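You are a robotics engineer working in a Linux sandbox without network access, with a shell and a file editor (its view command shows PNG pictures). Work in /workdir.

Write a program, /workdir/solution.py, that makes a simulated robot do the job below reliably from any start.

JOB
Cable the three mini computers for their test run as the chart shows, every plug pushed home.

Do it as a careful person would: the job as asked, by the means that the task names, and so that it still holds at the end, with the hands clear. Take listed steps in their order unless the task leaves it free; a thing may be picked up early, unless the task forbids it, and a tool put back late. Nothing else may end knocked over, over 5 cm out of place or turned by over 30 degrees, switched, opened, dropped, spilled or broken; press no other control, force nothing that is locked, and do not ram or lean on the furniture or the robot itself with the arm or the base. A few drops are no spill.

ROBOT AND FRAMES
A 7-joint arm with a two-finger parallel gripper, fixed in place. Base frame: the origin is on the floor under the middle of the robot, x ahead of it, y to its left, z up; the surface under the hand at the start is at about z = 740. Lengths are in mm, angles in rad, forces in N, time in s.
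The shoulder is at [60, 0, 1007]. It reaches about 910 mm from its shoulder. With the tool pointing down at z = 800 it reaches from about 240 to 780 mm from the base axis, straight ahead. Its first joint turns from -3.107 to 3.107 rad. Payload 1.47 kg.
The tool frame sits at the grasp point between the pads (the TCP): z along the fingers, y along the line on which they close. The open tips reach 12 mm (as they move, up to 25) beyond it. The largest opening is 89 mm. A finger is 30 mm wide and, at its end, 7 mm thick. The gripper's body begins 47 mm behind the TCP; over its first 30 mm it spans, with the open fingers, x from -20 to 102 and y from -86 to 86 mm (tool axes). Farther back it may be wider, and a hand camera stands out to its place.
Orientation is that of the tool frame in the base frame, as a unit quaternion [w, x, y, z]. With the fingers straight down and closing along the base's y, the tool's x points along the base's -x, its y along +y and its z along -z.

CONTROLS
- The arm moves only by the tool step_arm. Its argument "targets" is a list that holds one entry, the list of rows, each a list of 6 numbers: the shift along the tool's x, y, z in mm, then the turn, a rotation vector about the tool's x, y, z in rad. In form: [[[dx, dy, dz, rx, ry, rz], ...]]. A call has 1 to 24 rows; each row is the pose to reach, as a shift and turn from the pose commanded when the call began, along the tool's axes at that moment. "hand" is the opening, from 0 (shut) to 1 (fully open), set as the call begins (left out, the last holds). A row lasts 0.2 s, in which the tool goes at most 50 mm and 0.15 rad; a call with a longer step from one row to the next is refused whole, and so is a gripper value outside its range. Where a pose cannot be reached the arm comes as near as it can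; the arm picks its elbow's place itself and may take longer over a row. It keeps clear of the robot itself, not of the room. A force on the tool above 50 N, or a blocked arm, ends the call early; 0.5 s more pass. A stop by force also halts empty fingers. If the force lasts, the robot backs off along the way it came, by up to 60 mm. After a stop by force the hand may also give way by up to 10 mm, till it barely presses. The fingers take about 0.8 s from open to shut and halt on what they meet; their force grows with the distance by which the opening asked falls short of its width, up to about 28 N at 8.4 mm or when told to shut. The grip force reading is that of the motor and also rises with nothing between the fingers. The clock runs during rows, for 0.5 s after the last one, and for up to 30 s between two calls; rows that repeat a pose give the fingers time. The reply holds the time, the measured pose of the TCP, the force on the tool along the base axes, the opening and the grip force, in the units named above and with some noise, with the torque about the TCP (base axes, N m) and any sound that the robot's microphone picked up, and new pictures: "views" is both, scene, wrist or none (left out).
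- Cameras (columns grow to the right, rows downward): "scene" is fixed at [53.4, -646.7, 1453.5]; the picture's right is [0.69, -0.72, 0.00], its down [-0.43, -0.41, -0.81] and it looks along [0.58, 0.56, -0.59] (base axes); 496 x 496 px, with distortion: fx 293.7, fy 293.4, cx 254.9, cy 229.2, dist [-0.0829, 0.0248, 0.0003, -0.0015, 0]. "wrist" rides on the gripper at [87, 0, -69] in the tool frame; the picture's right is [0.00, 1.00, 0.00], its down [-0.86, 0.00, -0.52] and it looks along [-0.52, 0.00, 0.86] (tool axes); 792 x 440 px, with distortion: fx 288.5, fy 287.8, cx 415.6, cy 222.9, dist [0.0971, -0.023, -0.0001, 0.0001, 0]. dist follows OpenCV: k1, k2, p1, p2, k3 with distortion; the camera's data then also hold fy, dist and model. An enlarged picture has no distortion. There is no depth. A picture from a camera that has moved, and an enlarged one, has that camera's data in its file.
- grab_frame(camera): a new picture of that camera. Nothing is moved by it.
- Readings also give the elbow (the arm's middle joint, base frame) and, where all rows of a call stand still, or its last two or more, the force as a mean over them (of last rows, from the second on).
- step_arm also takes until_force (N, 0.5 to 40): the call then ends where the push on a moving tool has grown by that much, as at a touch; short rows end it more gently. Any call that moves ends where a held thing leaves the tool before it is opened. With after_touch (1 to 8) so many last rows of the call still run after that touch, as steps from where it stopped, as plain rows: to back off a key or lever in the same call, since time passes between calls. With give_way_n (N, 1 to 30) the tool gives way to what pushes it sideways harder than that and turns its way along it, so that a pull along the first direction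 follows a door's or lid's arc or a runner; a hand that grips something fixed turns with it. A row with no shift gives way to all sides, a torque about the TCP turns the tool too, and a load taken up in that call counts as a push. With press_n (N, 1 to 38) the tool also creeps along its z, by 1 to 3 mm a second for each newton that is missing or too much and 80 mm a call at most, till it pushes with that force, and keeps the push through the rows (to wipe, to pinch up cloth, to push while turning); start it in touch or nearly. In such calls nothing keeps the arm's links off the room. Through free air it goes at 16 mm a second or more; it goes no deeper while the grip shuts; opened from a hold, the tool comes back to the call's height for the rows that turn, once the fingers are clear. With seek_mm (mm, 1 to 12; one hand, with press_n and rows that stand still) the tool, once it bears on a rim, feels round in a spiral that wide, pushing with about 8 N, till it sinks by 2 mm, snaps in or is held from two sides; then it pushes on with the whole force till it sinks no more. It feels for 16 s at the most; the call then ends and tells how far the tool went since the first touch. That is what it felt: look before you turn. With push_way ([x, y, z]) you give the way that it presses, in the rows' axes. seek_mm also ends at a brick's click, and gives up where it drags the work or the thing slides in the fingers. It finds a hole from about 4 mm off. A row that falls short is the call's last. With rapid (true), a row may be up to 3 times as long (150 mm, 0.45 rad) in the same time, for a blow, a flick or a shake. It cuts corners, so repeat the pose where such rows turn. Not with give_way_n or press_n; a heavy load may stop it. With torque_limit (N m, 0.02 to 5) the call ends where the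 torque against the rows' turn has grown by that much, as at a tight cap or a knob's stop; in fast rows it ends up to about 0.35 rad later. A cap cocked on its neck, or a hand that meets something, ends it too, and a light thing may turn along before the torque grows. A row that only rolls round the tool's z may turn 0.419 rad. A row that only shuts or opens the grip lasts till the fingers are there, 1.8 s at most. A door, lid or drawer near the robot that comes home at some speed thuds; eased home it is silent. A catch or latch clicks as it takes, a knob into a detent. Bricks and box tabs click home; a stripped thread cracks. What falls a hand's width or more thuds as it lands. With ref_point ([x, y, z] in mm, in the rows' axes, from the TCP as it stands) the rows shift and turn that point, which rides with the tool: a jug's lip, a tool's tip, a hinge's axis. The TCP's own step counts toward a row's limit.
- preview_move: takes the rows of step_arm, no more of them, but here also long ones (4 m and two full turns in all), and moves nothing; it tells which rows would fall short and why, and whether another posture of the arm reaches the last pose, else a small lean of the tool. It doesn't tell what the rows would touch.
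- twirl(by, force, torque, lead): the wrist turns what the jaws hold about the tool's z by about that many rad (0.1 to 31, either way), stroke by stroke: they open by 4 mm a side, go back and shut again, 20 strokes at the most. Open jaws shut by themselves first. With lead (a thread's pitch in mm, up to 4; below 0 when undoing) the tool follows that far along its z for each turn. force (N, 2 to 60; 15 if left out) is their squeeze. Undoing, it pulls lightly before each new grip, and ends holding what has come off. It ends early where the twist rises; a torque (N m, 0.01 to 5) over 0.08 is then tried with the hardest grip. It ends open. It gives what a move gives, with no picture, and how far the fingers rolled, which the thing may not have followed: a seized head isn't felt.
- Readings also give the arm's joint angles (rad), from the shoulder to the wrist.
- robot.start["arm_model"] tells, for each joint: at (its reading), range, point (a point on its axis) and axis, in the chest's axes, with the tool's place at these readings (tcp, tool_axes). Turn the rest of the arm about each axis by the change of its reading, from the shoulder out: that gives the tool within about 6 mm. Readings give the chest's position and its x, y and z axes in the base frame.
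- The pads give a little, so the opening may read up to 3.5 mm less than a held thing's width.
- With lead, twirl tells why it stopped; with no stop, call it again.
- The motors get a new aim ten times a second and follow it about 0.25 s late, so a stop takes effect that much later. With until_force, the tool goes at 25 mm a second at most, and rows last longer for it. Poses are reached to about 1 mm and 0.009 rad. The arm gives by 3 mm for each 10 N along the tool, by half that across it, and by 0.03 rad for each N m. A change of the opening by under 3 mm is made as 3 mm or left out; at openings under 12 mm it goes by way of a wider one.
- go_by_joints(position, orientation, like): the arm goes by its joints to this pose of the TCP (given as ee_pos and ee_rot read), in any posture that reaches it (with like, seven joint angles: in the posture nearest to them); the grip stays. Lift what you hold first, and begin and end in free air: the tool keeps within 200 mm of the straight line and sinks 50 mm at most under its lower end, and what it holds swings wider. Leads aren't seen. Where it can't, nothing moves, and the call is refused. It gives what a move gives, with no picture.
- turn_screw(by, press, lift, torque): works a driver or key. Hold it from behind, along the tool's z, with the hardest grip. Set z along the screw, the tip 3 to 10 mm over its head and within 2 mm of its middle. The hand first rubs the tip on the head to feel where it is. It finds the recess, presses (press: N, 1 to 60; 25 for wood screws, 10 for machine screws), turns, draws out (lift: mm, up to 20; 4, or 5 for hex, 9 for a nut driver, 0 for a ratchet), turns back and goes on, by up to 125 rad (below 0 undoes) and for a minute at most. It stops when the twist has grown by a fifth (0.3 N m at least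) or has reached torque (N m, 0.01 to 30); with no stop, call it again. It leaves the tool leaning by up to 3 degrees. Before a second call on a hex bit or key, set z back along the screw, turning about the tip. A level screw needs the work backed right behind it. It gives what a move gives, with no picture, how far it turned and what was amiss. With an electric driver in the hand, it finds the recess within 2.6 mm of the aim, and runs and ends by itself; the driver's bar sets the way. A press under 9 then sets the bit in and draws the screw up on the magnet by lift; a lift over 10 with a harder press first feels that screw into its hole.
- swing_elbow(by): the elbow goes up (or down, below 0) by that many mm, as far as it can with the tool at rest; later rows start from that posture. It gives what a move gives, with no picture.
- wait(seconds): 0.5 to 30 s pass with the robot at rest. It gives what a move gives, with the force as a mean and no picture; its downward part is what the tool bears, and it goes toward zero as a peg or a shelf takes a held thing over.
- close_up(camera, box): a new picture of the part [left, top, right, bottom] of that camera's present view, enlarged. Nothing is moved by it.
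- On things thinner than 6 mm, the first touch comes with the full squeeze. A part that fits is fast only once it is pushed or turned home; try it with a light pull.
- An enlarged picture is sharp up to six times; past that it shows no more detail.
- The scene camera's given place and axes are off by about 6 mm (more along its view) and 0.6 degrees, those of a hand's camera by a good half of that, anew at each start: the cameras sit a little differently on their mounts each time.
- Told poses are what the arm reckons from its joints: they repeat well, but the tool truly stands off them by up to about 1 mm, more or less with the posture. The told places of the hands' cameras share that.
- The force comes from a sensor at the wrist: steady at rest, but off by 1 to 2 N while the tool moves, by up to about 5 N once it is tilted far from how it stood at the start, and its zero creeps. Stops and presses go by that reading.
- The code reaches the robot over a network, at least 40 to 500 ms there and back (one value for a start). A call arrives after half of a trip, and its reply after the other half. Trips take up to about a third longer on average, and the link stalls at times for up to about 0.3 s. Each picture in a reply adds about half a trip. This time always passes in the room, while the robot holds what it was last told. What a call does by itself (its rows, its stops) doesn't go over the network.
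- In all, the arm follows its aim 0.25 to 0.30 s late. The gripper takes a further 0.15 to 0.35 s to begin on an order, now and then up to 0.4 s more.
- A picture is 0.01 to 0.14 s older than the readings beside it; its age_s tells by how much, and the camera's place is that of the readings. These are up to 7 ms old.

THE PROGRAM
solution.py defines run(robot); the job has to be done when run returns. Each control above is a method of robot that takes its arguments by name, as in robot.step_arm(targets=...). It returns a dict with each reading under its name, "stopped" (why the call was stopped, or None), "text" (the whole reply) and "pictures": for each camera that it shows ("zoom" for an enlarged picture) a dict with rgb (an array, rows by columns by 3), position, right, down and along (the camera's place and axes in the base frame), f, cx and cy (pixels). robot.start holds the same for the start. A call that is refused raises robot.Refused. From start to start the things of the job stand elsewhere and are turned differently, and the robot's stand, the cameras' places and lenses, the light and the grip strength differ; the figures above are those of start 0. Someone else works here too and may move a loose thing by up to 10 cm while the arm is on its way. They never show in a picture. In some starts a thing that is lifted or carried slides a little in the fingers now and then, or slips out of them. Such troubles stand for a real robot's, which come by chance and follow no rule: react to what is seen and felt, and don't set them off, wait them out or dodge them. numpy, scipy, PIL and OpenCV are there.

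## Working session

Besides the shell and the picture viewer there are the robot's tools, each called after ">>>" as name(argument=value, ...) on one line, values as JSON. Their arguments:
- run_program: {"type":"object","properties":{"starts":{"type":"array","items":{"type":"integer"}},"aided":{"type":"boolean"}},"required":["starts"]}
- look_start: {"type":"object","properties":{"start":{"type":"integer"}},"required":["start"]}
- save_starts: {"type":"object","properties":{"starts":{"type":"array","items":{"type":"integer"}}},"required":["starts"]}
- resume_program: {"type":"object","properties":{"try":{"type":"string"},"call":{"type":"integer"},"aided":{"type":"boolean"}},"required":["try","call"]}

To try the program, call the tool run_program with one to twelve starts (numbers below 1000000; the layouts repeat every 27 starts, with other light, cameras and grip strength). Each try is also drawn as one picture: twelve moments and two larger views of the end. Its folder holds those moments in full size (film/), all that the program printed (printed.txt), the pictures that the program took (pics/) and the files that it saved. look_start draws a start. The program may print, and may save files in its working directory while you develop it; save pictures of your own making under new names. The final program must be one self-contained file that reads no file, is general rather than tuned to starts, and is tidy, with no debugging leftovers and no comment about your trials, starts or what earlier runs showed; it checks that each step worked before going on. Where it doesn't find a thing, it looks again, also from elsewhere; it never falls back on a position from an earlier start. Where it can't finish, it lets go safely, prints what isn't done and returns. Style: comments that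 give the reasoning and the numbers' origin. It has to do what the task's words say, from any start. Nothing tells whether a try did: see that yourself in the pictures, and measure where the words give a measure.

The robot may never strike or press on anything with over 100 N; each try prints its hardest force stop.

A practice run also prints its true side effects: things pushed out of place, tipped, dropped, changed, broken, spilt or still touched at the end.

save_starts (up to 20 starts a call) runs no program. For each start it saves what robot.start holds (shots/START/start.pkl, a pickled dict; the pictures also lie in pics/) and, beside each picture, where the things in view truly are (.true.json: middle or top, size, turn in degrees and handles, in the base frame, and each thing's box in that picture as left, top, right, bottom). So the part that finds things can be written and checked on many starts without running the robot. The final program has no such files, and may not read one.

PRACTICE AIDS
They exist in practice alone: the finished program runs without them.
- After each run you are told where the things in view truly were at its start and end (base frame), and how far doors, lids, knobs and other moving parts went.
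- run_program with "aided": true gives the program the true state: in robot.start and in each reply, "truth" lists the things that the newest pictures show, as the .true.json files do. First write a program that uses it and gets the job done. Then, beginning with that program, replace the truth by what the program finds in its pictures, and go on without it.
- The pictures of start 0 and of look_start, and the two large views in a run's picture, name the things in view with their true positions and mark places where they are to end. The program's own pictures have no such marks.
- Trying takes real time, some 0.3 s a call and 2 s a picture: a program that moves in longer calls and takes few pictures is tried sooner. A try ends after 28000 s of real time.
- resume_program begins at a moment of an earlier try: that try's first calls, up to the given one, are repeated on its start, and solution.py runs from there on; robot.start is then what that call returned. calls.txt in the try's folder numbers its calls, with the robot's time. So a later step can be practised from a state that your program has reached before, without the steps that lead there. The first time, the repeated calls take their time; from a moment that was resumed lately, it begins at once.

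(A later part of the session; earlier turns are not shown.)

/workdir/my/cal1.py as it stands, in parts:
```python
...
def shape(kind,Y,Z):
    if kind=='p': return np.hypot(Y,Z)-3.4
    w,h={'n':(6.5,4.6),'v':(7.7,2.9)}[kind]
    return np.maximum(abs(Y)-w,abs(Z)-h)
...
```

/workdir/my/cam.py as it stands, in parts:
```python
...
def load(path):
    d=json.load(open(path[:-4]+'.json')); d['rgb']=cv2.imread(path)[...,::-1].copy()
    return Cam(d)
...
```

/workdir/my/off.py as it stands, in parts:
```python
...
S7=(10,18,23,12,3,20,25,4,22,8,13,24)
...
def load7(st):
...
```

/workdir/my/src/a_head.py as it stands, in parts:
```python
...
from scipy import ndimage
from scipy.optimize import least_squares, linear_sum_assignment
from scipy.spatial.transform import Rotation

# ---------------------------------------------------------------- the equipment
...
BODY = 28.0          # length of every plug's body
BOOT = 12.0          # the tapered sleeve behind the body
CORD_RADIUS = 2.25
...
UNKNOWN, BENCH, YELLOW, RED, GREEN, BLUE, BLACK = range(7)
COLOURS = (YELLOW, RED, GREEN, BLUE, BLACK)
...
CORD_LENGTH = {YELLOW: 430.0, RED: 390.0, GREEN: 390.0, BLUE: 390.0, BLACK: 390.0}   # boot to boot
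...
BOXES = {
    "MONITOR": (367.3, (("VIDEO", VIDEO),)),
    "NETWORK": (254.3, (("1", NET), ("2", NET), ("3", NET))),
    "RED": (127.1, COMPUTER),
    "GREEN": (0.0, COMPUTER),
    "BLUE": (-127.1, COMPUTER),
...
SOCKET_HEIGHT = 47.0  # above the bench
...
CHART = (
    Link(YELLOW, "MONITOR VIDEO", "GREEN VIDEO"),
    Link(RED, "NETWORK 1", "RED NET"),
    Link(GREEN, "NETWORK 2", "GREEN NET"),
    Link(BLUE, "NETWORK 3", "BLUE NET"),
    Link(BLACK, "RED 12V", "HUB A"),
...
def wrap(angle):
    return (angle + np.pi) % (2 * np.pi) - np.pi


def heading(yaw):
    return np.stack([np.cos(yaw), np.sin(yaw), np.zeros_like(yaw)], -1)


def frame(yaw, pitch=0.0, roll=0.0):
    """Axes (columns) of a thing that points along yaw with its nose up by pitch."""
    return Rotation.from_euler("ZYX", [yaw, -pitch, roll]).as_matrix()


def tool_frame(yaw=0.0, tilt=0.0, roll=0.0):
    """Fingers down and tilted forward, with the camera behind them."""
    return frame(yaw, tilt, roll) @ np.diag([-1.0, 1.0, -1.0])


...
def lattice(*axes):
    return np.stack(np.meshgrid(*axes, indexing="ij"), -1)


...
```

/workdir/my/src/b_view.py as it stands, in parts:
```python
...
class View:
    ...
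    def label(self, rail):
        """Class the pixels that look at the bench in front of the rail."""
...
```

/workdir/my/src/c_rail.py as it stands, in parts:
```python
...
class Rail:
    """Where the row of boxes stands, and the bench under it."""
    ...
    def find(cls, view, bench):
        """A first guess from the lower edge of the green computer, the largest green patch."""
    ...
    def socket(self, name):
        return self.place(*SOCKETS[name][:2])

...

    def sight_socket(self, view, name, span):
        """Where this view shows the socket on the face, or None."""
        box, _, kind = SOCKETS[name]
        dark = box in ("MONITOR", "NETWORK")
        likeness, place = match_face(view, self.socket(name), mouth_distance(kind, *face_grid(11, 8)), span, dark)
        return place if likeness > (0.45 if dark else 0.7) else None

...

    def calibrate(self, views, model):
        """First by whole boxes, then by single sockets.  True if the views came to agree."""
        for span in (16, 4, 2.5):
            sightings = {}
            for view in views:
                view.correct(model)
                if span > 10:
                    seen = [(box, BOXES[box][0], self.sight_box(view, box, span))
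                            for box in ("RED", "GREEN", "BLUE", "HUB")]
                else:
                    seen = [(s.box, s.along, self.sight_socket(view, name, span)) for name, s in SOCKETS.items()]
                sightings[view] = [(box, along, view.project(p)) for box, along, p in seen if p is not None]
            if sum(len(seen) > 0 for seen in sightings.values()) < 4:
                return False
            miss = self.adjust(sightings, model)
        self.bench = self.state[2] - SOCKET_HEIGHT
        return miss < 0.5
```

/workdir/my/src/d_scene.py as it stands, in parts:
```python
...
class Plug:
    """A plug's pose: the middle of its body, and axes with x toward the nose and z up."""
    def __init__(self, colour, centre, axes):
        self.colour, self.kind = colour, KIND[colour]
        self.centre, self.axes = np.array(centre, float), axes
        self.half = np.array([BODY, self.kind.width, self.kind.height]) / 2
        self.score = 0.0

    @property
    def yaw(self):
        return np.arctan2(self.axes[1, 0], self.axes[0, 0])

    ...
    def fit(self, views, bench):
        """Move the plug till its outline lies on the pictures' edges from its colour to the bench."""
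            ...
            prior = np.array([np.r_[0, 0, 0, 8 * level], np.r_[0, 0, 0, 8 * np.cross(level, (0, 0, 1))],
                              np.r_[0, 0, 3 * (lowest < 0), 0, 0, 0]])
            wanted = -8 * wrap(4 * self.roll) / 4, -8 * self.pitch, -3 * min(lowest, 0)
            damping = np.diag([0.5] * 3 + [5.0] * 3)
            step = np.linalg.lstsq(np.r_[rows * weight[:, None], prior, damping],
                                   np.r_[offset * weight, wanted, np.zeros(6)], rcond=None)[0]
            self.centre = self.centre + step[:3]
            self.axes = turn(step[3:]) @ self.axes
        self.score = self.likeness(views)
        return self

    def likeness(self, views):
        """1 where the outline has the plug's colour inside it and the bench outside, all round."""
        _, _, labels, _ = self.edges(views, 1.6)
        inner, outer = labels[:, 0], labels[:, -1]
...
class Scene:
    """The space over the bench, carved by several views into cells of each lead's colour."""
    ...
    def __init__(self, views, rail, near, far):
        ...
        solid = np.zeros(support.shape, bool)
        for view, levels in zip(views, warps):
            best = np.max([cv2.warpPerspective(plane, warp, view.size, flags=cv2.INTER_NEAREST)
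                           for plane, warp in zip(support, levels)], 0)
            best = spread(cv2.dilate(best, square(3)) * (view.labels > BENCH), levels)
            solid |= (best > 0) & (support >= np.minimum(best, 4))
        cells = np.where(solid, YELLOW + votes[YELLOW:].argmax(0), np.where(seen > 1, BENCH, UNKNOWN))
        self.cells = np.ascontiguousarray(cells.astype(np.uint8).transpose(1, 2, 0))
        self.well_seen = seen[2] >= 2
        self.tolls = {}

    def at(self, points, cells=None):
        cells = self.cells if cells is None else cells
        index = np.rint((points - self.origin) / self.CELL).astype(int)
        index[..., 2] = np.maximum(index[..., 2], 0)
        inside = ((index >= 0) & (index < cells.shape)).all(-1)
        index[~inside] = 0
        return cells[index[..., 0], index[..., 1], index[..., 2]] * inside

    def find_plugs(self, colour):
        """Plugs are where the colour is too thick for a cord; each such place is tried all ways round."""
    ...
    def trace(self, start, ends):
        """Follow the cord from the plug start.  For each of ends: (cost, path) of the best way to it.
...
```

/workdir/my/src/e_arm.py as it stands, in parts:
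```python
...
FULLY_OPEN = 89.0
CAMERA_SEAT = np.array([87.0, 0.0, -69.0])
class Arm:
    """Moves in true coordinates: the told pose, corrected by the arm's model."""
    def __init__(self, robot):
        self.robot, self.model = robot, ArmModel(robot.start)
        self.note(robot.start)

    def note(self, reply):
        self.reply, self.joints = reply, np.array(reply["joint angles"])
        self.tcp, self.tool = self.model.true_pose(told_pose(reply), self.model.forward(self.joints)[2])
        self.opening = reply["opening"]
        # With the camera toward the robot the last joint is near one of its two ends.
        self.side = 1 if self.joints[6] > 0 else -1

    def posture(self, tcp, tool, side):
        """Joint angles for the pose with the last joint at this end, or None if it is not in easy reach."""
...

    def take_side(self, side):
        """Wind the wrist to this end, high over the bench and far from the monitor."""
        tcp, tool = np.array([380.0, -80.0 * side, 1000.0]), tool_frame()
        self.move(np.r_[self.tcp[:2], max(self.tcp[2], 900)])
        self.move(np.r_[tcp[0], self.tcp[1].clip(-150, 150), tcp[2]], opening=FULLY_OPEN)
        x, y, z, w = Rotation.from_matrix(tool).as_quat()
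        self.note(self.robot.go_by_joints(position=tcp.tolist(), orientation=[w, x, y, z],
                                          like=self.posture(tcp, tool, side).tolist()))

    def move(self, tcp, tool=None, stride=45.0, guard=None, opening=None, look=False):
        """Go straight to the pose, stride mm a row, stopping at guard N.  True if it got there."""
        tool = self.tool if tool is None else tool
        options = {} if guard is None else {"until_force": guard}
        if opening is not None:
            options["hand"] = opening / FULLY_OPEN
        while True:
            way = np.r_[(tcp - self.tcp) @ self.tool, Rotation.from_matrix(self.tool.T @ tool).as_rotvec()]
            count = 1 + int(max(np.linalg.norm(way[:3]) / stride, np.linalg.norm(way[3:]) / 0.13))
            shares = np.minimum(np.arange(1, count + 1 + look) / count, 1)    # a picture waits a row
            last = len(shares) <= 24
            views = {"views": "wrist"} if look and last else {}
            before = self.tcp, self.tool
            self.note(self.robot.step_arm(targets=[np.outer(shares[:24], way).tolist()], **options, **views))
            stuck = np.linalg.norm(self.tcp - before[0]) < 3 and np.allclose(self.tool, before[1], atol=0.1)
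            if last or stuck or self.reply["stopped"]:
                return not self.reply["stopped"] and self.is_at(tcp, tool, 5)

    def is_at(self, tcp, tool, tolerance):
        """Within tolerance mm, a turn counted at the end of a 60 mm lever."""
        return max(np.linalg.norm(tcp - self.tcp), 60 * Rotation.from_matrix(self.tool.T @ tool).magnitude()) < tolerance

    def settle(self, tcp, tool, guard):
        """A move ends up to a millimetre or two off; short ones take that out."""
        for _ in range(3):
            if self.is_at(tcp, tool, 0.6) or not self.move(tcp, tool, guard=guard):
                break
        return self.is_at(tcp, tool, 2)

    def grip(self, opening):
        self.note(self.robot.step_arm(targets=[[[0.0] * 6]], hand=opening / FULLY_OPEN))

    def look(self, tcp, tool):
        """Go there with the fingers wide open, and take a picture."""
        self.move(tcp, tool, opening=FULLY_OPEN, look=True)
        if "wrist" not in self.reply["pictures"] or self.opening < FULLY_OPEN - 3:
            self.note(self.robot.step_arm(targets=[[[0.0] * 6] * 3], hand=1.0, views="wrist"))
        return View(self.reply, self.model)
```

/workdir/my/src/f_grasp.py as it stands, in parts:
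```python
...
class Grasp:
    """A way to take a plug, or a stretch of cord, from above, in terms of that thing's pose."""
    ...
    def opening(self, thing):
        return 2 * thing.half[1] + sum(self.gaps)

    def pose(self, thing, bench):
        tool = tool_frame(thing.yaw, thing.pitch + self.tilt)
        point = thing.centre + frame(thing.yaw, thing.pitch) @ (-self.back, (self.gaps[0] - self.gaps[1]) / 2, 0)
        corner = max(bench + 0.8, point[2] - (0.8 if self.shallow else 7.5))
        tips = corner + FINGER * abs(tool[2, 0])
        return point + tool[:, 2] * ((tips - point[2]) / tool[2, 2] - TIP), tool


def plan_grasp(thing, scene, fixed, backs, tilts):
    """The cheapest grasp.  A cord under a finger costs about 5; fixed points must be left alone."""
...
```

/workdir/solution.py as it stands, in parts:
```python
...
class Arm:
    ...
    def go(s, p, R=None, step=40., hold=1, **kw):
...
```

```bash
cd /workdir/my; python3 - <<'E'
import re
p='src/d_scene.py'; s=open(p).read()
s=s.replace("""        self.well_seen = seen[2] >= 2
        self.tolls = {}
""","""        self.well_seen = seen[2] >= 2
        parts, _ = ndimage.label(self.cells > BENCH, np.ones((3, 3, 3)))
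        real = (np.bincount(parts.ravel()) >= 40)[parts] & (parts > 0)      # 40 cells are 10 mm of cord
        self.obstacles = self.origin + np.argwhere(real) * self.CELL, self.cells[real]
        self.tolls = {}
""")
s=s.replace("""        self.score = 0.0

    @property
    def yaw""","""        self.score = 0.0
        self.socket = None      # its name, once the plug sits in one

    @property
    def yaw""")
s=s.replace("""        self.score = self.likeness(views)
        return self
""","""        self.score = self.likeness(views)
        # Pitch is seen to about 3 degrees only; a plug that low and that level lies flat.
        if abs(self.centre[2] - bench - self.half[2]) < 1.6 and abs(self.pitch) < 0.13:
            self.centre[2], self.axes = bench + self.half[2], frame(self.yaw, 0, self.roll)
        return self
""")
open(p,'w').write(s)
p='src/c_rail.py'; s=open(p).read()
s=s.replace("""    def sight_socket(self""","""    def shell(self):
        \"\"\"Points on the front, top and right end of the rail; its foot runs on past the hub.\"\"\"
        along, heights = np.arange(*self.ENDS, 4), (2, 8, 14, 25, 38, 50, 62, 74)
        hub_end = BOXES["HUB"][0] - 60
        points = np.concatenate([part.reshape(-1, 3) for part in (
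            lattice((0,), along, heights), lattice((12, 24, 36, 48, 60), along[::2], (74,)),
            lattice(np.arange(4, 60, 4), (self.ENDS[0], hub_end), heights))])
        points = points[(points[:, 1] >= hub_end) | (points[:, 2] <= 25)] + (0, self.state[1], self.bench)
        points[:, 0] += self.face(points[:, 1])
        return points

    def sight_socket(self""")
open(p,'w').write(s)
p='src/a_head.py'; s=open(p).read()
s=s.replace("from scipy.optimize import least_squares, linear_sum_assignment\n","from scipy.optimize import least_squares\nfrom scipy.spatial import cKDTree\n")
open(p,'w').write(s)
p='src/e_arm.py'; s=open(p).read()
s=s.replace("""        self.note(robot.start)
""","""        self.snaps = 0      # how many it has heard
        self.note(robot.start)
""")
s=s.replace("""        self.opening = reply["opening"]
""","""        self.opening = reply["opening"]
        self.snaps += any("heard" in line and "snap" in line for line in reply.get("text", "").splitlines())
""")
open(p,'w').write(s)
E
cat > src/g_job.py <<'E'
# ---------------------------------------------------------------- the job

CARRY = 85.0         # height of a carried plug above the bench: over the boxes and the arched cords
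EYE = 228.0          # height of the camera for a survey: the open fingers pass 50 mm over the boxes
TOUCH = 5.0          # N; well above the sensor's noise, and about the least that pulls a plug out
EASY = 4.0           # a grasp that costs more has something under a finger
TILTS = (0.0, 0.08, 0.16, 0.24, 0.32)

Lead = namedtuple("Lead", "colour ends path")    # the left end first; the path runs from it
Held = namedtuple("Held", "plug centre tilt")    # its centre in the tool's axes; the tool's tilt against it
Option = namedtuple("Option", "cost plug socket side grasp direct")


def distance(a, b):
    return np.linalg.norm(a.centre - b.centre)


def pose_for(held, centre, yaw):
    """The tool's pose that holds the plug level at centre."""
    tool = tool_frame(yaw, held.tilt)
    return centre - tool @ held.centre, tool


class Job:
    def __init__(self, robot):
        self.arm = Arm(robot)
        self.rail = None
        self.plugged = {}         # socket's name: the plug in it
        self.leads = []           # the leads that still have a loose end, as last seen
        self.postponed = set()    # links whose lead was hard to get at
        self.surveys = 0

    # ------------------------------------------------------------ looking

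    def look_from(self, x, y):
        """A picture from above this spot, leaning back as far as the arm's reach allows."""
        arm, green = self.arm, self.rail.state[1]
        eye = np.array([max(x, self.rail.face(y) - 350), np.clip(y, green - 420, green + 420), self.rail.bench + EYE])
        bearing = np.arctan2(eye[1], eye[0] + 70)
        yaw = bearing - 0.08 * arm.side if bearing * arm.side > 0.08 else 0.0
        for tilt in (-0.25, -0.1, 0.05, 0.2, 0.35):
            tool = tool_frame(yaw, tilt)
            tcp = eye - tool @ CAMERA_SEAT
            if arm.posture(tcp, tool, arm.side) is not None:
                break
        return arm.look(tcp, tool)

    def look_along(self, offsets):
        """Two staggered rows of pictures, at these distances from the green computer."""
        face, green = self.rail.state[:2]
        jitter = 25 * (self.surveys % 3 - 1)
        spots = [((face - 130, green + y + 30 + jitter), (face - 335, green + y - 30 + jitter)) for y in offsets]
        return [self.look_from(*spot) for k, pair in enumerate(spots) for spot in pair[::(-1) ** k]]

    def look_at_sockets(self):
        """The boxes from five sides and 230 mm off, for the calibration."""
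        side = self.arm.side
        target = self.rail.state[:3] + (0, 200 if side < 0 else -130, 0)
        views = []
        for yaw, tilt, roll in ((0, 0.5, 0), (0.7 * side, 0.3, 0), (0, 0, 0), (0, 0.3, 0.4), (0, 0.3, -0.4)):
            tool = tool_frame(yaw, tilt, roll)
            views.append(self.arm.look(target - tool @ (CAMERA_SEAT + 230 * np.array([-0.45, 0, 0.89])), tool))
        return views

    def prepare(self):
        """Find the rail, calibrate arm and camera on its sockets, and find the leads."""
        arm = self.arm
        arm.take_side(arm.side)
        for x, y in ((380, 0), (340, -60), (420, 60), (400, -130)):
            self.rail = Rail.find(arm.look(np.array([x, y, 1000.0]), tool_frame(0, 0.6)), 740.0)
            if self.rail is None:
                continue
            sockets, bench = [], []
            for first in (True, False):
                if not first:
                    arm.take_side(-arm.side)
                sockets += self.look_at_sockets()
                bench += self.look_along((360, 215, 70) if arm.side < 0 else (-360, -215, -70))
            if self.rail.calibrate(sockets + bench, arm.model):
                arm.note(arm.reply)
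                self.take_stock(bench, COLOURS)
                return True
        return False

    def take_stock(self, views, colours, middle=None):
        """Carve the scene, all of it or the part around middle, and bring the leads up to date."""
        face, green = self.rail.state[:2]
        right, left = (green - 520, green + 540) if middle is None else (middle - 280, middle + 280)
        views = [view if view.labels is not None else view.label(self.rail) for view in views]
        scene = Scene(views, self.rail, (face - 440, right), (face + 40, left))
        found = []
        for colour in colours:
            leads = self.pair_up(scene, colour)
            earlier = [lead for lead in self.leads if lead.colour == colour]
            for lead in leads[:len(earlier)]:
                earlier.remove(min(earlier, key=lambda old: self.change(old, lead.ends)))
            earlier = earlier[:len(self.open_links(colour)) - len(leads)]
            self.leads = [lead for lead in self.leads if lead.colour != colour] + leads + earlier
            found += leads
        return scene, found

    @staticmethod
    def change(lead, ends):
        """How unlike the lead's last places these two plugs lie: from 0 to about 10."""
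        return min(sum(min(distance(a, b) / 12, 4.5) + distance(a, b) / 300 for a, b in zip(lead.ends, order))
                   for order in (ends, ends[::-1]))

    def pair_up(self, scene, colour):
        """Which plugs belong to one lead: by its cord, and by where its ends lay before."""
        links = self.open_links(colour)
        if not links:
            return []
        plugs = [self.plugged[name] for link in links for name in link[1:] if name in self.plugged]
        plugs += [plug for plug in scene.find_plugs(colour)
                  if all(distance(plug, seated) > 16 for seated in self.plugged.values())][:2 * len(links) + 2]
        # With all of them in sight they must pair up; otherwise a pair has to prove itself.
        worth = 100 if len(plugs) >= 2 * len(links) else 29
        pairs = []
        for i, a in enumerate(plugs[:-1]):
            for b, (cost, path) in zip(plugs[i + 1:], scene.trace(a, plugs[i + 1:])):
                folded = 2 + min(abs(distance(a, b) - 42) / 8 + abs(wrap(a.yaw - b.yaw)) / 0.25, 8)
                prior = min([folded] + [self.change(lead, (a, b)) for lead in self.leads if lead.colour == colour])
                if cost > 25:
                    cost, path = 25, np.array([a.tail, b.tail])
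                ends, across = (a, b), np.cross((0, 0, 1), a.axes[:, 0] + b.axes[:, 0])
                if (a.centre - b.centre) @ across < 0:
                    ends, path = (b, a), path[::-1]
                if not (a.socket and b.socket):
                    pairs.append((cost + prior - 8 * (a.score + b.score - 1.7) - worth, Lead(colour, ends, path)))
        choices = (choice for count in range(len(links) + 1) for choice in itertools.combinations(pairs, count)
                   if len({plug for _, lead in choice for plug in lead.ends}) == 2 * count)
        return [lead for _, lead in min(choices, key=lambda choice: sum(cost for cost, _ in choice))]

    def survey(self, link, lead):
        """Look closely at where the lead was: (scene, the lead as it lies now or None)."""
        views, scene = [], None
        for attempt in range(3):
            x, y, _ = np.mean([plug.centre for plug in lead.ends if not plug.socket], 0)
            self.surveys += 1
            # No two views share a row or a column, or parallel cords would leave ghosts between them.
            sign, wide = (-1) ** self.surveys, 1 + 0.5 * attempt
            spots = [(x + dx, y + dy * sign * wide) for dx, dy in ((-15, -60), (-65, 105), (-190, 45), (-135, -115))]
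            first = np.argmin([np.linalg.norm(self.arm.tcp[:2] - spot) for spot in spots])
            views += [self.look_from(*spot) for spot in spots[first:] + spots[:first]]
            scene, found = self.take_stock(views, [link.colour], y)
            found = [new for new in found if self.serves(new, link)]
            if found:
                lead = min(found, key=lambda new: self.change(lead, new.ends))
                loose = [plug for plug in lead.ends if not plug.socket]
                if attempt == 2 or all(plug.score > 0.55 and abs(plug.centre[1] - y) < 130 for plug in loose):
                    return scene, lead
        return scene, None

    def survey_all(self):
        self.surveys += 1
        offsets = (360, 215, 70, -70, -215, -360)
        self.take_stock(self.look_along(offsets[::1 if self.arm.tcp[1] > 0 else -1]), COLOURS)

    # ------------------------------------------------------------ planning

    def open_links(self, colour=None):
        return [link for link in CHART if colour in (None, link.colour)
                and not (link.left in self.plugged and link.right in self.plugged)]

    def serves(self, lead, link):
        return lead.colour == link.colour and (
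            {plug.socket for plug in lead.ends if plug.socket} == {name for name in link[1:] if name in self.plugged})

    def home(self, name, colour):
        """The plug as it sits when it is home: its body flush with the box."""
        axes = frame(-self.rail.state[3])
        plug = Plug(colour, self.rail.socket(name) - axes[:, 0] * BODY / 2, axes)
        plug.socket, plug.score = name, 0.9
        return plug

    def covering(self, link, lead):
        """How much of the lead would lie under the link's cord, which arches out like half an ellipse."""
        left, right = self.rail.socket(link.left), self.rail.socket(link.right)
        span = left[1] - right[1]
        axes = BODY + BOOT + 0.45 * np.sqrt(CORD_LENGTH[link.colour] ** 2 - span ** 2) + 25, span / 2 + 30
        points = np.r_[[plug.centre for plug in lead.ends], lead.path]
        radius = np.linalg.norm((points - (left + right) / 2)[:, :2] / axes, axis=1)
        under = np.clip((1.15 - radius) / 0.3, 0, 1)
        return under[:2].sum() + 0.5 * under[2:].mean()

    def choose(self):
        """The next link and its lead: one that is begun, else the first in the order that buries least."""
        links = self.open_links()
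        begun = [link for link in links if link.left in self.plugged or link.right in self.plugged]
        for link, lead in itertools.product(begun, self.leads):
            if self.serves(lead, link):
                return link, lead
        links = [link for link in links if link not in begun]
        fitting = [[k for k, lead in enumerate(self.leads) if self.serves(lead, link)] for link in links]
        fitting = [ks + [None] * (len(ks) < len(self.open_links(link.colour))) * 1 for ks, link in zip(fitting, links)]
        best = np.inf, (None, None)
        for picks in itertools.product(*fitting):
            jobs = [(link, self.leads[k]) for link, k in zip(links, picks) if k is not None]
            if not jobs or len(set(picks) - {None}) < len(jobs):
                continue
            cover = np.array([[self.covering(link, lead) for _, lead in jobs] for link, _ in jobs])
            orders = np.array(list(itertools.permutations(range(len(jobs)))))
            costs = np.array([4.0 * (link in self.postponed) for link, _ in jobs])[orders[:, 0]]
            for i, j in itertools.combinations(range(len(jobs)), 2):
                costs += cover[orders[:, i], orders[:, j]]
            # Like leads go to the nearest links.
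            travel = sum(abs(plug.centre[1] - self.rail.socket(name)[1]) ** 2 / 200 ** 2
                         for link, lead in jobs for plug, name in zip(lead.ends, link[1:]))
            cost = costs.min() + travel + 100 * (len(links) - len(jobs))
            if cost < best[0]:
                best = cost, jobs[orders[costs.argmin(), 0]]
        return best[1]

    def fixed(self):
        """Points on what the hand must not touch: the rail and the seated plugs."""
        box = lattice(np.linspace(-1.8, 1, 8), (-1, 0, 1), (-1, 1)).reshape(-1, 3)
        return np.concatenate([self.rail.shell()] + [plug.centre + box * plug.half for plug in self.plugged.values()])

    def tilts(self, things, side):
        """The tilts at which the arm reaches all of these things."""
        return [tilt for tilt in TILTS if all(
            self.arm.posture(*Grasp(6.5, (5, 5), tilt, False).pose(thing, self.rail.bench), side) is not None
            for thing in things)]

    def best_option(self, link, lead, scene):
        """Which end to take, with which end of the wrist's range, and how."""
        todo = [name for name in link[1:] if name not in self.plugged]
        options = []
        for plug, name in zip([plug for plug in lead.ends if not plug.socket], todo):
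            home = self.home(name, link.colour)
            cost = distance(plug, home) / 200
            if len(todo) == 2:
                # Once this end is in, the cord's spring turns the other outward, which fixes the wrist's side.
                other, side = (link.right, -1) if name == link.left else (link.left, 1)
                cost += 3 * (not self.tilts([self.home(other, link.colour)], side))
            for direct, side in itertools.product((True, False), (self.arm.side, -self.arm.side)):
                tilts = self.tilts([plug, home] if direct else [plug], side)
                if tilts:
                    grasp = plan_grasp(plug, scene, self.fixed(), (6.5, 10, 14, 18, 21), tilts[:1] + tilts[2::2])
                    options.append(Option(cost + grasp.cost + 3 * (not direct), plug, name, side, grasp, direct))
                    break
        return min(options, key=lambda option: option.cost + 10 * (option.grasp.cost > EASY), default=None)

    def free_spot(self, lead, plug, scene, steps):
        """The one of these steps that brings the plug to the most open piece of bench."""
        points = scene.obstacles[0]
        own = cKDTree(np.r_[lead.path, plug.centre + np.outer(np.arange(-24, 15, 4), plug.axes[:, 0])])
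        points = points[own.query(points)[0] > plug.half[1] + 4][::3]
        spots = plug.centre + steps
        room = np.linalg.norm(points[:, :2] - spots[:, None, :2], axis=-1)
        cost = np.clip((48 - room) / 20, 0, 1).sum(1) / 15 + np.linalg.norm(steps, axis=1) / 100
        depth = self.rail.face(spots[:, 1]) - spots[:, 0]
        cost += np.maximum(75 - depth, 0) + np.maximum(depth - 260, 0) / 5
        cost += np.maximum(np.hypot(*spots[:, :2].T) - 720, 0) + 50 * (scene.at(spots) == UNKNOWN)
        for end in lead.ends:
            if end.socket:
                cost += np.maximum(np.linalg.norm(spots - end.tail, axis=1) - CORD_LENGTH[end.colour] + 40, 0)
        return steps[cost.argmin()]

    # ------------------------------------------------------------ handling

    def holds(self, thing):
        return abs(self.arm.opening - 2 * thing.half[1]) < 1.6

    def withdraw(self, opening):
        """Let go and rise clear."""
        arm = self.arm
        arm.grip(opening)
        rise = self.rail.bench + TIP + HOVER - arm.tcp[2]
        if rise > 1 and not arm.move(arm.tcp + (0, 0, rise), guard=TOUCH):
            # Something hangs on a finger: more room lets it drop.
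            arm.grip(min(opening + 12, FULLY_OPEN))
            arm.move(np.r_[arm.tcp[0] - 10, arm.tcp[1], self.rail.bench + TIP + HOVER], guard=2 * TOUCH)
        arm.move(np.r_[arm.tcp[:2], self.rail.bench + TIP + HOVER + 30], opening=FULLY_OPEN)

    def hover(self, thing, grasp):
        tcp, tool = grasp.pose(thing, self.rail.bench)
        return self.arm.look(tcp + grasp.entry - HOVER * tool[:, 2] / -tool[2, 2], tool).label(self.rail)

    def take(self, thing, grasp):
        """From hovering over it: go down, shut the fingers on it and bring it back under where they came down."""
        arm = self.arm
        tcp, tool = grasp.pose(thing, self.rail.bench)
        over = tcp - tool[:, 2] * (15 if grasp.entry.any() else 16)     # the tips just above a plug
        arm.grip(grasp.opening(thing))
        if arm.move(over + grasp.entry, tool, guard=TOUCH) and arm.settle(over, tool, TOUCH):
            arm.move(tcp, tool, stride=3, guard=4)
            # Resting on a cord the tips still have the upper half of a plug between them.
            if arm.is_at(tcp, tool, 2.5 if grasp.shallow else 5.5):
                arm.grip(0)
                centre = (thing.centre - arm.tcp) @ arm.tool * (1, 0, 1)
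                held = Held(thing, centre, np.arcsin(arm.tool[:, 2] @ heading(thing.yaw)) - thing.pitch)
                if self.holds(thing):
                    if not grasp.entry.any() or (arm.move(arm.tcp + (0, 0, 6), guard=TOUCH)
                                                 and arm.move(arm.tcp + grasp.entry, guard=TOUCH)):
                        return held
        self.withdraw(grasp.opening(thing))
        return None

    def pick(self, option, scene):
        """Lift the plug, if a last look shows it still there."""
        arm, plug = self.arm, option.plug
        if arm.side != option.side:
            arm.take_side(option.side)
        view = self.hover(plug, option.grasp)
        if plug.likeness([view]) < 0.5 * plug.score - 0.1:
            return None
        held = self.take(plug.fit(scene.views + [view], self.rail.bench), option.grasp)
        if held:
            arm.move(arm.tcp + (0, 0, self.rail.bench + CARRY - plug.centre[2]), guard=TOUCH)
        return held

    def put_down(self, held, centre, yaw):
        """Lay the plug on the bench there, or where the cord lets it go."""
        arm, plug = self.arm, held.plug
        if self.holds(plug):
            tcp, tool = pose_for(held, np.r_[centre[:2], self.rail.bench + plug.half[2]], yaw)
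            arm.move(np.r_[tcp[:2], max(arm.tcp[2], tcp[2] + 60)], tool, guard=TOUCH)
            arm.move(np.r_[arm.tcp[:2], tcp[2] + 10], guard=4)
            arm.move(np.r_[arm.tcp[:2], tcp[2] + 0.5], stride=3, guard=4)
        plug.centre = np.r_[(arm.tcp + arm.tool @ held.centre)[:2], self.rail.bench + plug.half[2]]
        self.withdraw(2 * plug.half[1] + 10)

    def push_home(self, way, room):
        """Push till the plug snaps in, with no more force than it takes."""
        arm, snaps = self.arm, self.arm.snaps
        end = arm.tcp + way * room
        # Plugs take up to 35 N.  The arm gives 1.5 mm for 10 N, so it aims that much deeper.
        for force in (24, 38):
            arm.move(end + way * 0.17 * force, stride=1.2, guard=force)
            if arm.snaps > snaps:
                return True
        return False

    def insert(self, held, name):
        """Carry the plug to the socket and push it home.  False: it is still in the hand, or lost."""
        arm, home = self.arm, self.home(name, held.plug.colour)
        tcp, tool = pose_for(held, home.centre, home.yaw)
        way, nose, snaps = home.axes[:, 0], home.kind.nose, arm.snaps
        front = tcp - way * (nose + 4)
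        above = front - way * 8 + (0, 0, CARRY - SOCKET_HEIGHT)
        if not (self.holds(home) and arm.move(above, tool, guard=TOUCH) and self.holds(home)
                and arm.move(front, tool, guard=TOUCH) and arm.settle(front, tool, TOUCH) and self.holds(home)):
            return False
        arm.move(tcp, tool, stride=2, guard=6)
        if (tcp - arm.tcp) @ way > nose - 3:      # the nose stands on the rim
            arm.note(arm.robot.step_arm(targets=[[[0.0] * 6] * 10], press_n=15, seek_mm=4,
                                        push_way=(way @ arm.tool).tolist()))
        short = (tcp - arm.tcp) @ way
        if arm.snaps > snaps or (short < nose - 3 and self.push_home(way, short + 1)):
            self.plugged[name] = home
            return True
        arm.move(arm.tcp - way * ((arm.tcp - above) @ way), stride=4, guard=30)
        arm.move(above, guard=TOUCH)
        return False

    def pull_out(self, lead, plug, scene):
        """Draw a plug that the fingers can't get at into the open, by its own cord."""
        arm = self.arm
        path = lead.path[::1 if plug is lead.ends[0] else -1]
        if len(path) < 3:
            path = plug.tail - np.outer(np.arange(0, 45, 5), plug.axes[:, 0])
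        path = ndimage.uniform_filter1d(path, 3, axis=0, mode="nearest")
        options = []
        for k in range(4, min(len(path) - 3, 34), 3):
            along = path[k - 3] - path[k + 3]
            cord = Plug(plug.colour, path[k], frame(np.arctan2(along[1], along[0])))
            cord.half = np.array([FINGER, CORD_RADIUS, CORD_RADIUS])
            for side in (arm.side, -arm.side):
                tilts = self.tilts([cord], side)
                if tilts:
                    grasp = plan_grasp(cord, scene, self.fixed(), (0,), tilts[:1])
                    options.append((grasp.cost + 0.1 * k + 5 * grasp.shallow, cord, grasp, side))
                    break
        if not options:
            return
        _, cord, grasp, side = min(options, key=lambda option: option[0])
        if grasp.cost > 2 * EASY:
            return
        steps = np.concatenate([r * heading(cord.yaw + np.pi + np.linspace(-1.2, 1.2, 9)) for r in (40, 60, 80, 105)])
        step = self.free_spot(lead, plug, scene, steps)
        if arm.side != side:
            arm.take_side(side)
        self.hover(cord, grasp)
        if self.take(cord, grasp):
            start = arm.tcp
            arm.move(start + (0, 0, 8), guard=TOUCH)
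            arm.move(arm.tcp + step, guard=TOUCH)
            plug.centre = plug.centre + (arm.tcp - start) * (1, 1, 0)
            self.withdraw(16)

    def advance(self, link, lead):
        """One step toward this link: plug an end in, or make that possible."""
        scene, lead = self.survey(link, lead)
        if lead is None:
            self.postponed.add(link)
            return self.survey_all()
        option = self.best_option(link, lead, scene)
        if option is None or option.grasp.cost > EASY:
            begun = any(plug.socket for plug in lead.ends)
            if not begun and link not in self.postponed and len(self.open_links()) > 1:
                return self.postponed.add(link)      # taking the others away may free it
            plug = option.plug if option else next(plug for plug in lead.ends if not plug.socket)
            return self.pull_out(lead, plug, scene)
        plug, origin = option.plug, option.plug.centre.copy()
        held = self.pick(option, scene)
        if held is None:
            return None
        if option.direct and self.insert(held, option.socket):
            self.withdraw(2 * plug.half[1] + 8)
            self.leads = [old for old in self.leads if old is not lead]
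            if link in self.open_links():
                ends = tuple(self.plugged[option.socket] if end is plug else end for end in lead.ends)
                self.leads.append(Lead(lead.colour, ends, lead.path))
            self.postponed.clear()
            return None
        # Lying flat and pointing away from the robot it can be taken anew with the wrist at either end.
        spot = origin + self.free_spot(lead, plug, scene, lattice(*[np.arange(-120, 121, 20)] * 2, (0,)).reshape(-1, 3))
        bearing = np.arctan2(spot[1], spot[0])
        return self.put_down(held, spot, bearing if option.direct else bearing - 0.1 * option.side)

    def work(self):
        for _ in range(45):      # fourteen plugs, and two more tries for each
            if not self.open_links():
                return
            link, lead = self.choose()
            if link is None:
                self.survey_all()
            else:
                self.advance(link, lead)


def run(robot):
    job = Job(robot)
    if job.prepare():
        job.work()
    job.arm.move(np.r_[job.arm.tcp[:2], 950])
    job.arm.move(np.array([380.0, job.arm.tcp[1] / 2, 1000.0]))
    for link in job.open_links():
        print(f"Not done: {link.left} to {link.right}")
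E
cat > debug.py <<'E'


# ================================================================ development only
import pickle, time, traceback
np.set_printoptions(suppress=True, precision=2, linewidth=200)
_PAL = np.array([(90,90,90),(235,235,235),(0,200,230),(40,40,220),(40,170,40),(220,90,30),(0,0,0)], np.uint8)
_NAMES = '? bench yellow red green blue black'.split()
class _Tap:
    def __init__(s, robot):
        s.r = robot; s.start = robot.start; s.Refused = robot.Refused; s.n = 0
        s.f = open('log.pkl', 'wb'); s.t = open('trace.txt', 'w'); s.dump('start', {}, robot.start); s.depth = 0; s.clock = 0
    def dump(s, name, kw, r):
        r = dict(r); r['pictures'] = {k: dict(p, rgb=cv2.imencode('.png', np.ascontiguousarray(p['rgb']), [cv2.IMWRITE_PNG_COMPRESSION, 1])[1]) for k, p in r.get('pictures', {}).items()}
        pickle.dump((name, kw, r), s.f); s.f.flush()
    def say(s, *a):
        print(*a, file=s.t, flush=True)
    def __getattr__(s, name):
        def call(**kw):
            r = getattr(s.r, name)(**kw); s.n += 1; s.dump(name, kw, r)
            if 'ee_pos' in r:
                s.clock = r['clock']
                extra = [l[:70] for l in r['text'].splitlines() if l.startswith(('heard', 'the tool went', 'stops so'))]
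                s.say('      #%d %.0fs' % (s.n, r['clock']), name[:4], {k: (round(v, 2) if isinstance(v, float) else v) for k, v in kw.items() if k in ('hand', 'until_force', 'seek_mm')},
                      r['ee_pos'], 'F', r['force'], 'op', r['opening'], 'j7', r['joint angles'][6], (r['stopped'] or '')[:60], *extra)
            return r
        return call
def _topview(sc, k=2):
    c = sc.cells; occ = np.zeros(c.shape, bool); occ[tuple(np.rint((sc.obstacles[0] - sc.origin) / sc.CELL).astype(int).T)] = True
    top = c.shape[2] - 1 - occ[..., ::-1].argmax(-1)
    lab = np.where(occ.any(-1), np.take_along_axis(c, top[..., None], -1)[..., 0], np.where(sc.well_seen, 1, 0))
    im = _PAL[lab].astype(float); h = np.where(occ.any(-1), top, 0)[..., None] / 30.
    im = (im * (1 - h) + h * np.array([255, 0, 255])).astype(np.uint8)
    im = cv2.resize(im[::-1, ::-1], None, fx=k, fy=k, interpolation=cv2.INTER_NEAREST)
    def px(p):
        p = np.asarray(p, float); i = (p[..., :2] - sc.origin[:2]) / sc.CELL[:2]
        return np.stack([(c.shape[1] - 0.5 - i[..., 1]) * k, (c.shape[0] - 0.5 - i[..., 0]) * k], -1).round().astype(np.int32)
    return im, px
def _drawplug(im, px, p, col=(255, 0, 255)):
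    c = np.array([(1, 1), (1, -1), (-1, -1), (-1, 1)]) * p.half[:2] @ p.axes[:, :2].T + p.centre
    cv2.polylines(im, [px(c)], True, col, 1); cv2.line(im, tuple(map(int, px(p.centre))), tuple(map(int, px(p.centre + 24 * p.axes[:, 0]))), col, 1)
    cv2.putText(im, '%.2f' % p.score, tuple(map(int, px(p.centre + 32 * p.axes[:, 0]) + [-12, 0])), 0, 0.4, col, 1)
def _show(x):
    if isinstance(x, Plug): return '<%s %s y%.0f p%.0f r%.0f s%.2f %s>' % (_NAMES[x.colour], x.centre.round(1), *np.degrees([x.yaw, x.pitch, x.roll]), x.score, x.socket or '')
    if isinstance(x, Grasp): return '<grasp c%.1f b%.0f %s t%.2f %s e%s>' % (x.cost, x.back, x.gaps, x.tilt, 'shallow' if x.shallow else '', x.entry[:2].round())
    if isinstance(x, Lead): return 'Lead(%s %s n%d)' % (_show(x.ends[0]), _show(x.ends[1]), len(x.path))
    if isinstance(x, Link): return x.left + '-' + x.right
    if isinstance(x, Scene): return 'scene'
    if isinstance(x, float): return '%.2f' % x
    if isinstance(x, np.ndarray): return str(x.round(1)) if x.size < 10 else 'array'
    if isinstance(x, (tuple, list)): return '(' + ', '.join(map(_show, x)) + ')' if not (x and isinstance(x[0], View)) else '%d views' % len(x)
    return str(x)[:40]
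_TAP = None; _EVENTS = []; _IM = [None]
def _hook(cls, name, after=None):
    f = getattr(cls, name)
    def g(self, *a, **k):
        t = time.process_time(); r = f(self, *a, **k)
        _TAP.say('%s%s -> %s [%.1fs]' % (name, _show(a), _show(r), time.process_time() - t))
        if after: after(self, a, r)
        return r
    setattr(cls, name, g)
def _stock(job, a, r):
    sc, found = r; im, px = _topview(sc, 2 if len(a) > 2 else 1.5)
    for lead in found:
        cv2.polylines(im, [px(lead.path)], False, (255, 255, 0), 1)
        for p in lead.ends: _drawplug(im, px, p)
    name = 'top_%03d.png' % _TAP.n; cv2.putText(im, name[:-4], (4, 14), 0, 0.5, (0, 255, 255), 1); cv2.imwrite(name, im); _IM[0] = im, px, name
def _drawgrasp(job, thing, g):
    im, px, name = _IM[0]; tcp, tool = g.pose(thing, job.rail.bench); w = g.opening(thing) / 2
    for e, col in ((g.entry, (0, 200, 200)), (0, (0, 128, 255))):
        for s in (1, -1):
            cv2.polylines(im, [px(np.array([(15, s * w, TIP), (15, s * (w + 8), TIP), (-15, s * (w + 8), TIP), (-15, s * w, TIP)]) @ tool.T + tcp + e)], True, col, 1)
    cv2.putText(im, _show(g), (4, 30), 0, 0.45, (0, 255, 255), 1); cv2.imwrite(name, im)
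def _event(text): _EVENTS.append('%s@%d' % (text, _TAP.n))
_hook(Job, 'take_stock', _stock)
_hook(Job, 'best_option', lambda j, a, r: r and _drawgrasp(j, r.plug, r.grasp))
_hook(Job, 'take', lambda j, a, r: (_drawgrasp(j, *a), r or _event('take-fail')))
_hook(Job, 'pick', lambda j, a, r: r or _event('pick-fail'))
_hook(Job, 'insert', lambda j, a, r: r or _event('insert-fail'))
for _n in ('pull_out', 'put_down', 'survey_all'): _hook(Job, _n, lambda j, a, r, n=_n: _event(n))
for _n in ('choose', 'push_home', 'free_spot', 'prepare'): _hook(Job, _n)
_hook(Arm, 'take_side'); _hook(Rail, 'calibrate')
if INHAND:
    _settle = Arm.settle
    def _settle2(self, *a):
        r = _settle(self, *a)
        if self.reply['finger_force'] > 15: self.note(self.robot.step_arm(targets=[[[0.0] * 6]], views='wrist'))
        return r
    Arm.settle = _settle2
_run = run
def run(robot):
    global _TAP
    _TAP = _Tap(robot); _EVENTS.clear()
    try: _run(_TAP)
    except Exception:
        _TAP.say(traceback.format_exc()); print(traceback.format_exc()[-900:])
    print('calls', _TAP.n, 'clock', _TAP.clock, *_EVENTS)
E
cat > build.sh <<'E'
#!/bin/bash
# build.sh [dev]: concatenates the sources into solution.py
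cd /workdir/my
python3 - "$@" <<'P'
import glob,sys
s='\n\n'.join(open(f).read().rstrip('\n')+'\n' for f in sorted(glob.glob('src/*.py')))
if len(sys.argv)>1: s+='\nINHAND = %s\n'%('inhand' in sys.argv)+open('debug.py').read()
open('/workdir/solution.py','w').write(s); print(len(s.splitlines()),'lines')
P
E
chmod +x build.sh; ./build.sh dev inhand
cat > t7.py <<'E'
from off import *
import types
for st in S7:
    s,log=pickle.load(open(f'/workdir/runs/007_start{st}/log.pkl','rb'))
    rail,m,views,T,g=load7(st)
    job=Job(types.SimpleNamespace(start=s)); job.rail=rail; job.arm.model=m
    t=time.time(); sc,found=job.take_stock(views,COLOURS); t1=time.time()
    out=[]
    while job.open_links():
        link,lead=job.choose()
        if link is None: out.append('NONE'); break
        o=job.best_option(link,lead,sc); g=o.grasp
        out.append('%s/%s c%.1f%s'%(link.right[:6],'LR'[o.socket==link.right],g.cost,'' if o.direct else ' IND'))
        for n in link[1:]: job.plugged[n]=job.home(n,link.colour)
        job.leads=[l for l in job.leads if l is not lead]
    print(st,len(found),[len(l.path) for l in found],'%.1f %.1f'%(t1-t,time.time()-t1),' | '.join(out))
E
python3 t7.py
```

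```text
1363 lines
10 7 [87, 78, 79, 78, 79, 79, 78] 4.3 0.5 RED NE/L c0.0 | GREEN /L c0.0 | BLUE N/R c0.0 | GREEN /L c0.4 | HUB A/R c0.3 | HUB B/R c0.0 | HUB C/R c0.0
18 7 [87, 78, 80, 78, 79, 80, 78] 5.5 0.5 RED NE/L c0.0 | GREEN /R c0.0 | BLUE N/R c0.0 | GREEN /L c0.0 | HUB A/R c0.0 | HUB B/R c0.2 | HUB C/R c1.6
23 7 [87, 78, 79, 78, 2, 78, 79] 4.3 0.6 RED NE/L c0.0 | GREEN /L c0.0 | BLUE N/L c0.1 | GREEN /L c1.4 | HUB A/R c0.0 | HUB B/R c0.0 | HUB C/R c0.0
12 7 [86, 78, 79, 79, 2, 78, 79] 4.6 0.6 RED NE/L c0.0 | HUB B/R c0.0 | BLUE N/L c0.0 | GREEN /L c0.0 | GREEN /L c0.0 | HUB A/R c0.0 | HUB C/R c3.0
3 7 [86, 78, 79, 78, 79, 78, 2] 4.7 0.5 RED NE/R c0.0 | GREEN /R c0.0 | BLUE N/R c0.0 | GREEN /L c0.0 | HUB A/R c0.0 | HUB B/R c0.0 | HUB C/R c0.0
20 7 [87, 78, 79, 79, 78, 78, 79] 4.7 0.6 RED NE/L c0.0 | HUB C/R c0.0 | HUB A/R c0.0 | BLUE N/L c0.0 | GREEN /R c0.0 | GREEN /L c0.0 | HUB B/R c0.0
25 7 [87, 79, 79, 79, 78, 79, 79] 4.7 0.5 RED NE/L c0.0 | GREEN /L c0.8 | BLUE N/L c0.0 | GREEN /L c0.6 | HUB A/R c0.0 | HUB B/R c0.8 | HUB C/R c0.0
4 7 [86, 78, 80, 79, 79, 78, 78] 4.0 0.6 RED NE/L c0.0 | GREEN /R c0.0 | BLUE N/R c1.2 | GREEN /L c1.2 | HUB C/R c0.0 | HUB A/R c0.0 | HUB B/R c0.0
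22 7 [87, 78, 79, 79, 78, 79, 78] 4.3 0.6 GREEN /L c0.0 | RED NE/R c0.8 | BLUE N/L c0.0 | GREEN /L c0.0 | HUB C/R c0.3 | HUB A/R c0.0 | HUB B/R c0.0
8 7 [87, 79, 79, 78, 78, 78, 79] 4.4 0.6 RED NE/L c0.0 | GREEN /L c0.0 | BLUE N/L c0.0 | GREEN /L c0.0 | HUB A/R c0.0 | HUB B/R c0.0 | HUB C/R c0.0
13 7 [86, 78, 79, 78, 78, 79, 80] 4.3 0.5 GREEN /L c0.0 | RED NE/L c0.8 | GREEN /L c1.2 | HUB A/R c0.0 IND | BLUE N/L c0.0 | HUB B/R c0.0 | HUB C/R c0.0
24 7 [87, 78, 80, 78, 78, 79, 79] 3.9 0.6 GREEN /L c0.0 | BLUE N/L c0.0 | GREEN /L c2.0 | RED NE/L c3.2 | HUB A/R c0.0 | HUB B/R c0.0 | HUB C/R c0.2
```

>>> run_program(starts=[0])

```text
start 0: the program ran to its end; ended at 2067 s after 863 calls; force stops 0; side effects: none; picture: runs/008_start0/film.png
truly, at the start (base frame, mm): yellow video lead middle [443.0, 257.0, 743.0]; yellow video plug middle [572.0, 260.0, 746.0], turned -98.0 degrees; yellow video plug middle [567.0, 218.0, 746.0], turned -98.0 degrees; red network lead middle [457.0, 114.0, 743.0]; red network plug middle [570.0, 158.0, 746.0], turned -79.0 degrees; red network plug middle [578.0, 117.0, 746.0], turned -79.0 degrees; green network lead middle [483.0, 14.0, 743.0]; green network plug middle [604.0, 23.0, 746.0], turned -96.0 degrees; green network plug middle [600.0, -19.0, 746.0], turned -96.0 degrees; blue network lead middle [409.0, -110.0, 743.0]; blue network plug middle [526.0, -78.0, 746.0], turned -85.0 degrees; blue network plug middle [529.0, -120.0, 746.0], turned -85.0 degrees; black power lead middle [493.0, -159.0, 743.0]; black power plug middle [614.0, -152.0, 746.0], turned -103.0 degrees; black power plug middle [604.0, -193.0, 746.0], turned -103.0 degrees; black power lead middle [497.0, -261.0, 743.0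]
truly, at the end (base frame, mm): yellow video lead middle [588.0, 90.0, 777.0]; yellow video plug middle [664.0, 274.0, 788.0], turned -85.0 degrees; yellow video plug middle [665.0, -91.0, 788.0], turned -92.0 degrees; red network lead middle [554.0, 131.0, 764.0]; red network plug middle [667.0, 198.0, 788.0], turned -89.0 degrees; red network plug middle [667.0, 71.0, 788.0], turned -90.0 degrees; green network lead middle [564.0, 54.0, 765.0]; green network plug middle [667.0, 162.0, 788.0], turned -90.0 degrees; green network plug middle [667.0, -55.0, 788.0], turned -90.0 degrees; blue network lead middle [586.0, -28.0, 776.0]; blue network plug middle [667.0, 126.0, 788.0], turned -89.0 degrees; blue network plug middle [667.0, -182.0, 788.0], turned -91.0 degrees; black power lead middle [569.0, -257.0, 767.0]; black power plug middle [665.0, -128.0, 788.0], turned -89.0 degrees; black power plug middle [662.0, -385.0, 787.0], turned -92.0 degrees; black power lead middle [602.0, -156.0, 782.0]
Not done: GREEN 12V to HUB B
Not done: BLUE 12V to HUB C
calls 863 clock 2067.0 insert-fail@208 put_down@214 insert-fail@275 put_down@281 insert-fail@301 put_down@307 take-fail@345 pick-fail@345 take-fail@360 pick-fail@360 take-fail@375 pick-fail@375 take-fail@388 pick-fail@388 take-fail@402 pick-fail@402 take-fail@417 pick-fail@417 take-fail@432 pick-fail@432 take-fail@447 pick-fail@447 take-fail@461 pick-fail@461 take-fail@474 pick-fail@474 take-fail@489 pick-fail@489 take-fail@503 pick-fail@503 take-fail@516 pick-fail@516 take-fail@530 pick-fail@530 take-fail@543 pick-fail@543 take-fail@556 pick-fail@556 take-fail@569 pick-fail@569 take-fail@584 pick-fail@584 take-fail@597 pick-fail@597 take-fail@612 pick-fail@612 take-fail@625 pick-fail@625 take-fail@638 pick-fail@638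 take-fail@651 pick-fail@651 take-fail@666 pick-fail@666 pick-fail@732 survey_all@756 take-fail@765 pick-fail@765 survey_all@789 survey_all@813 survey_all@837 survey_all@861
```

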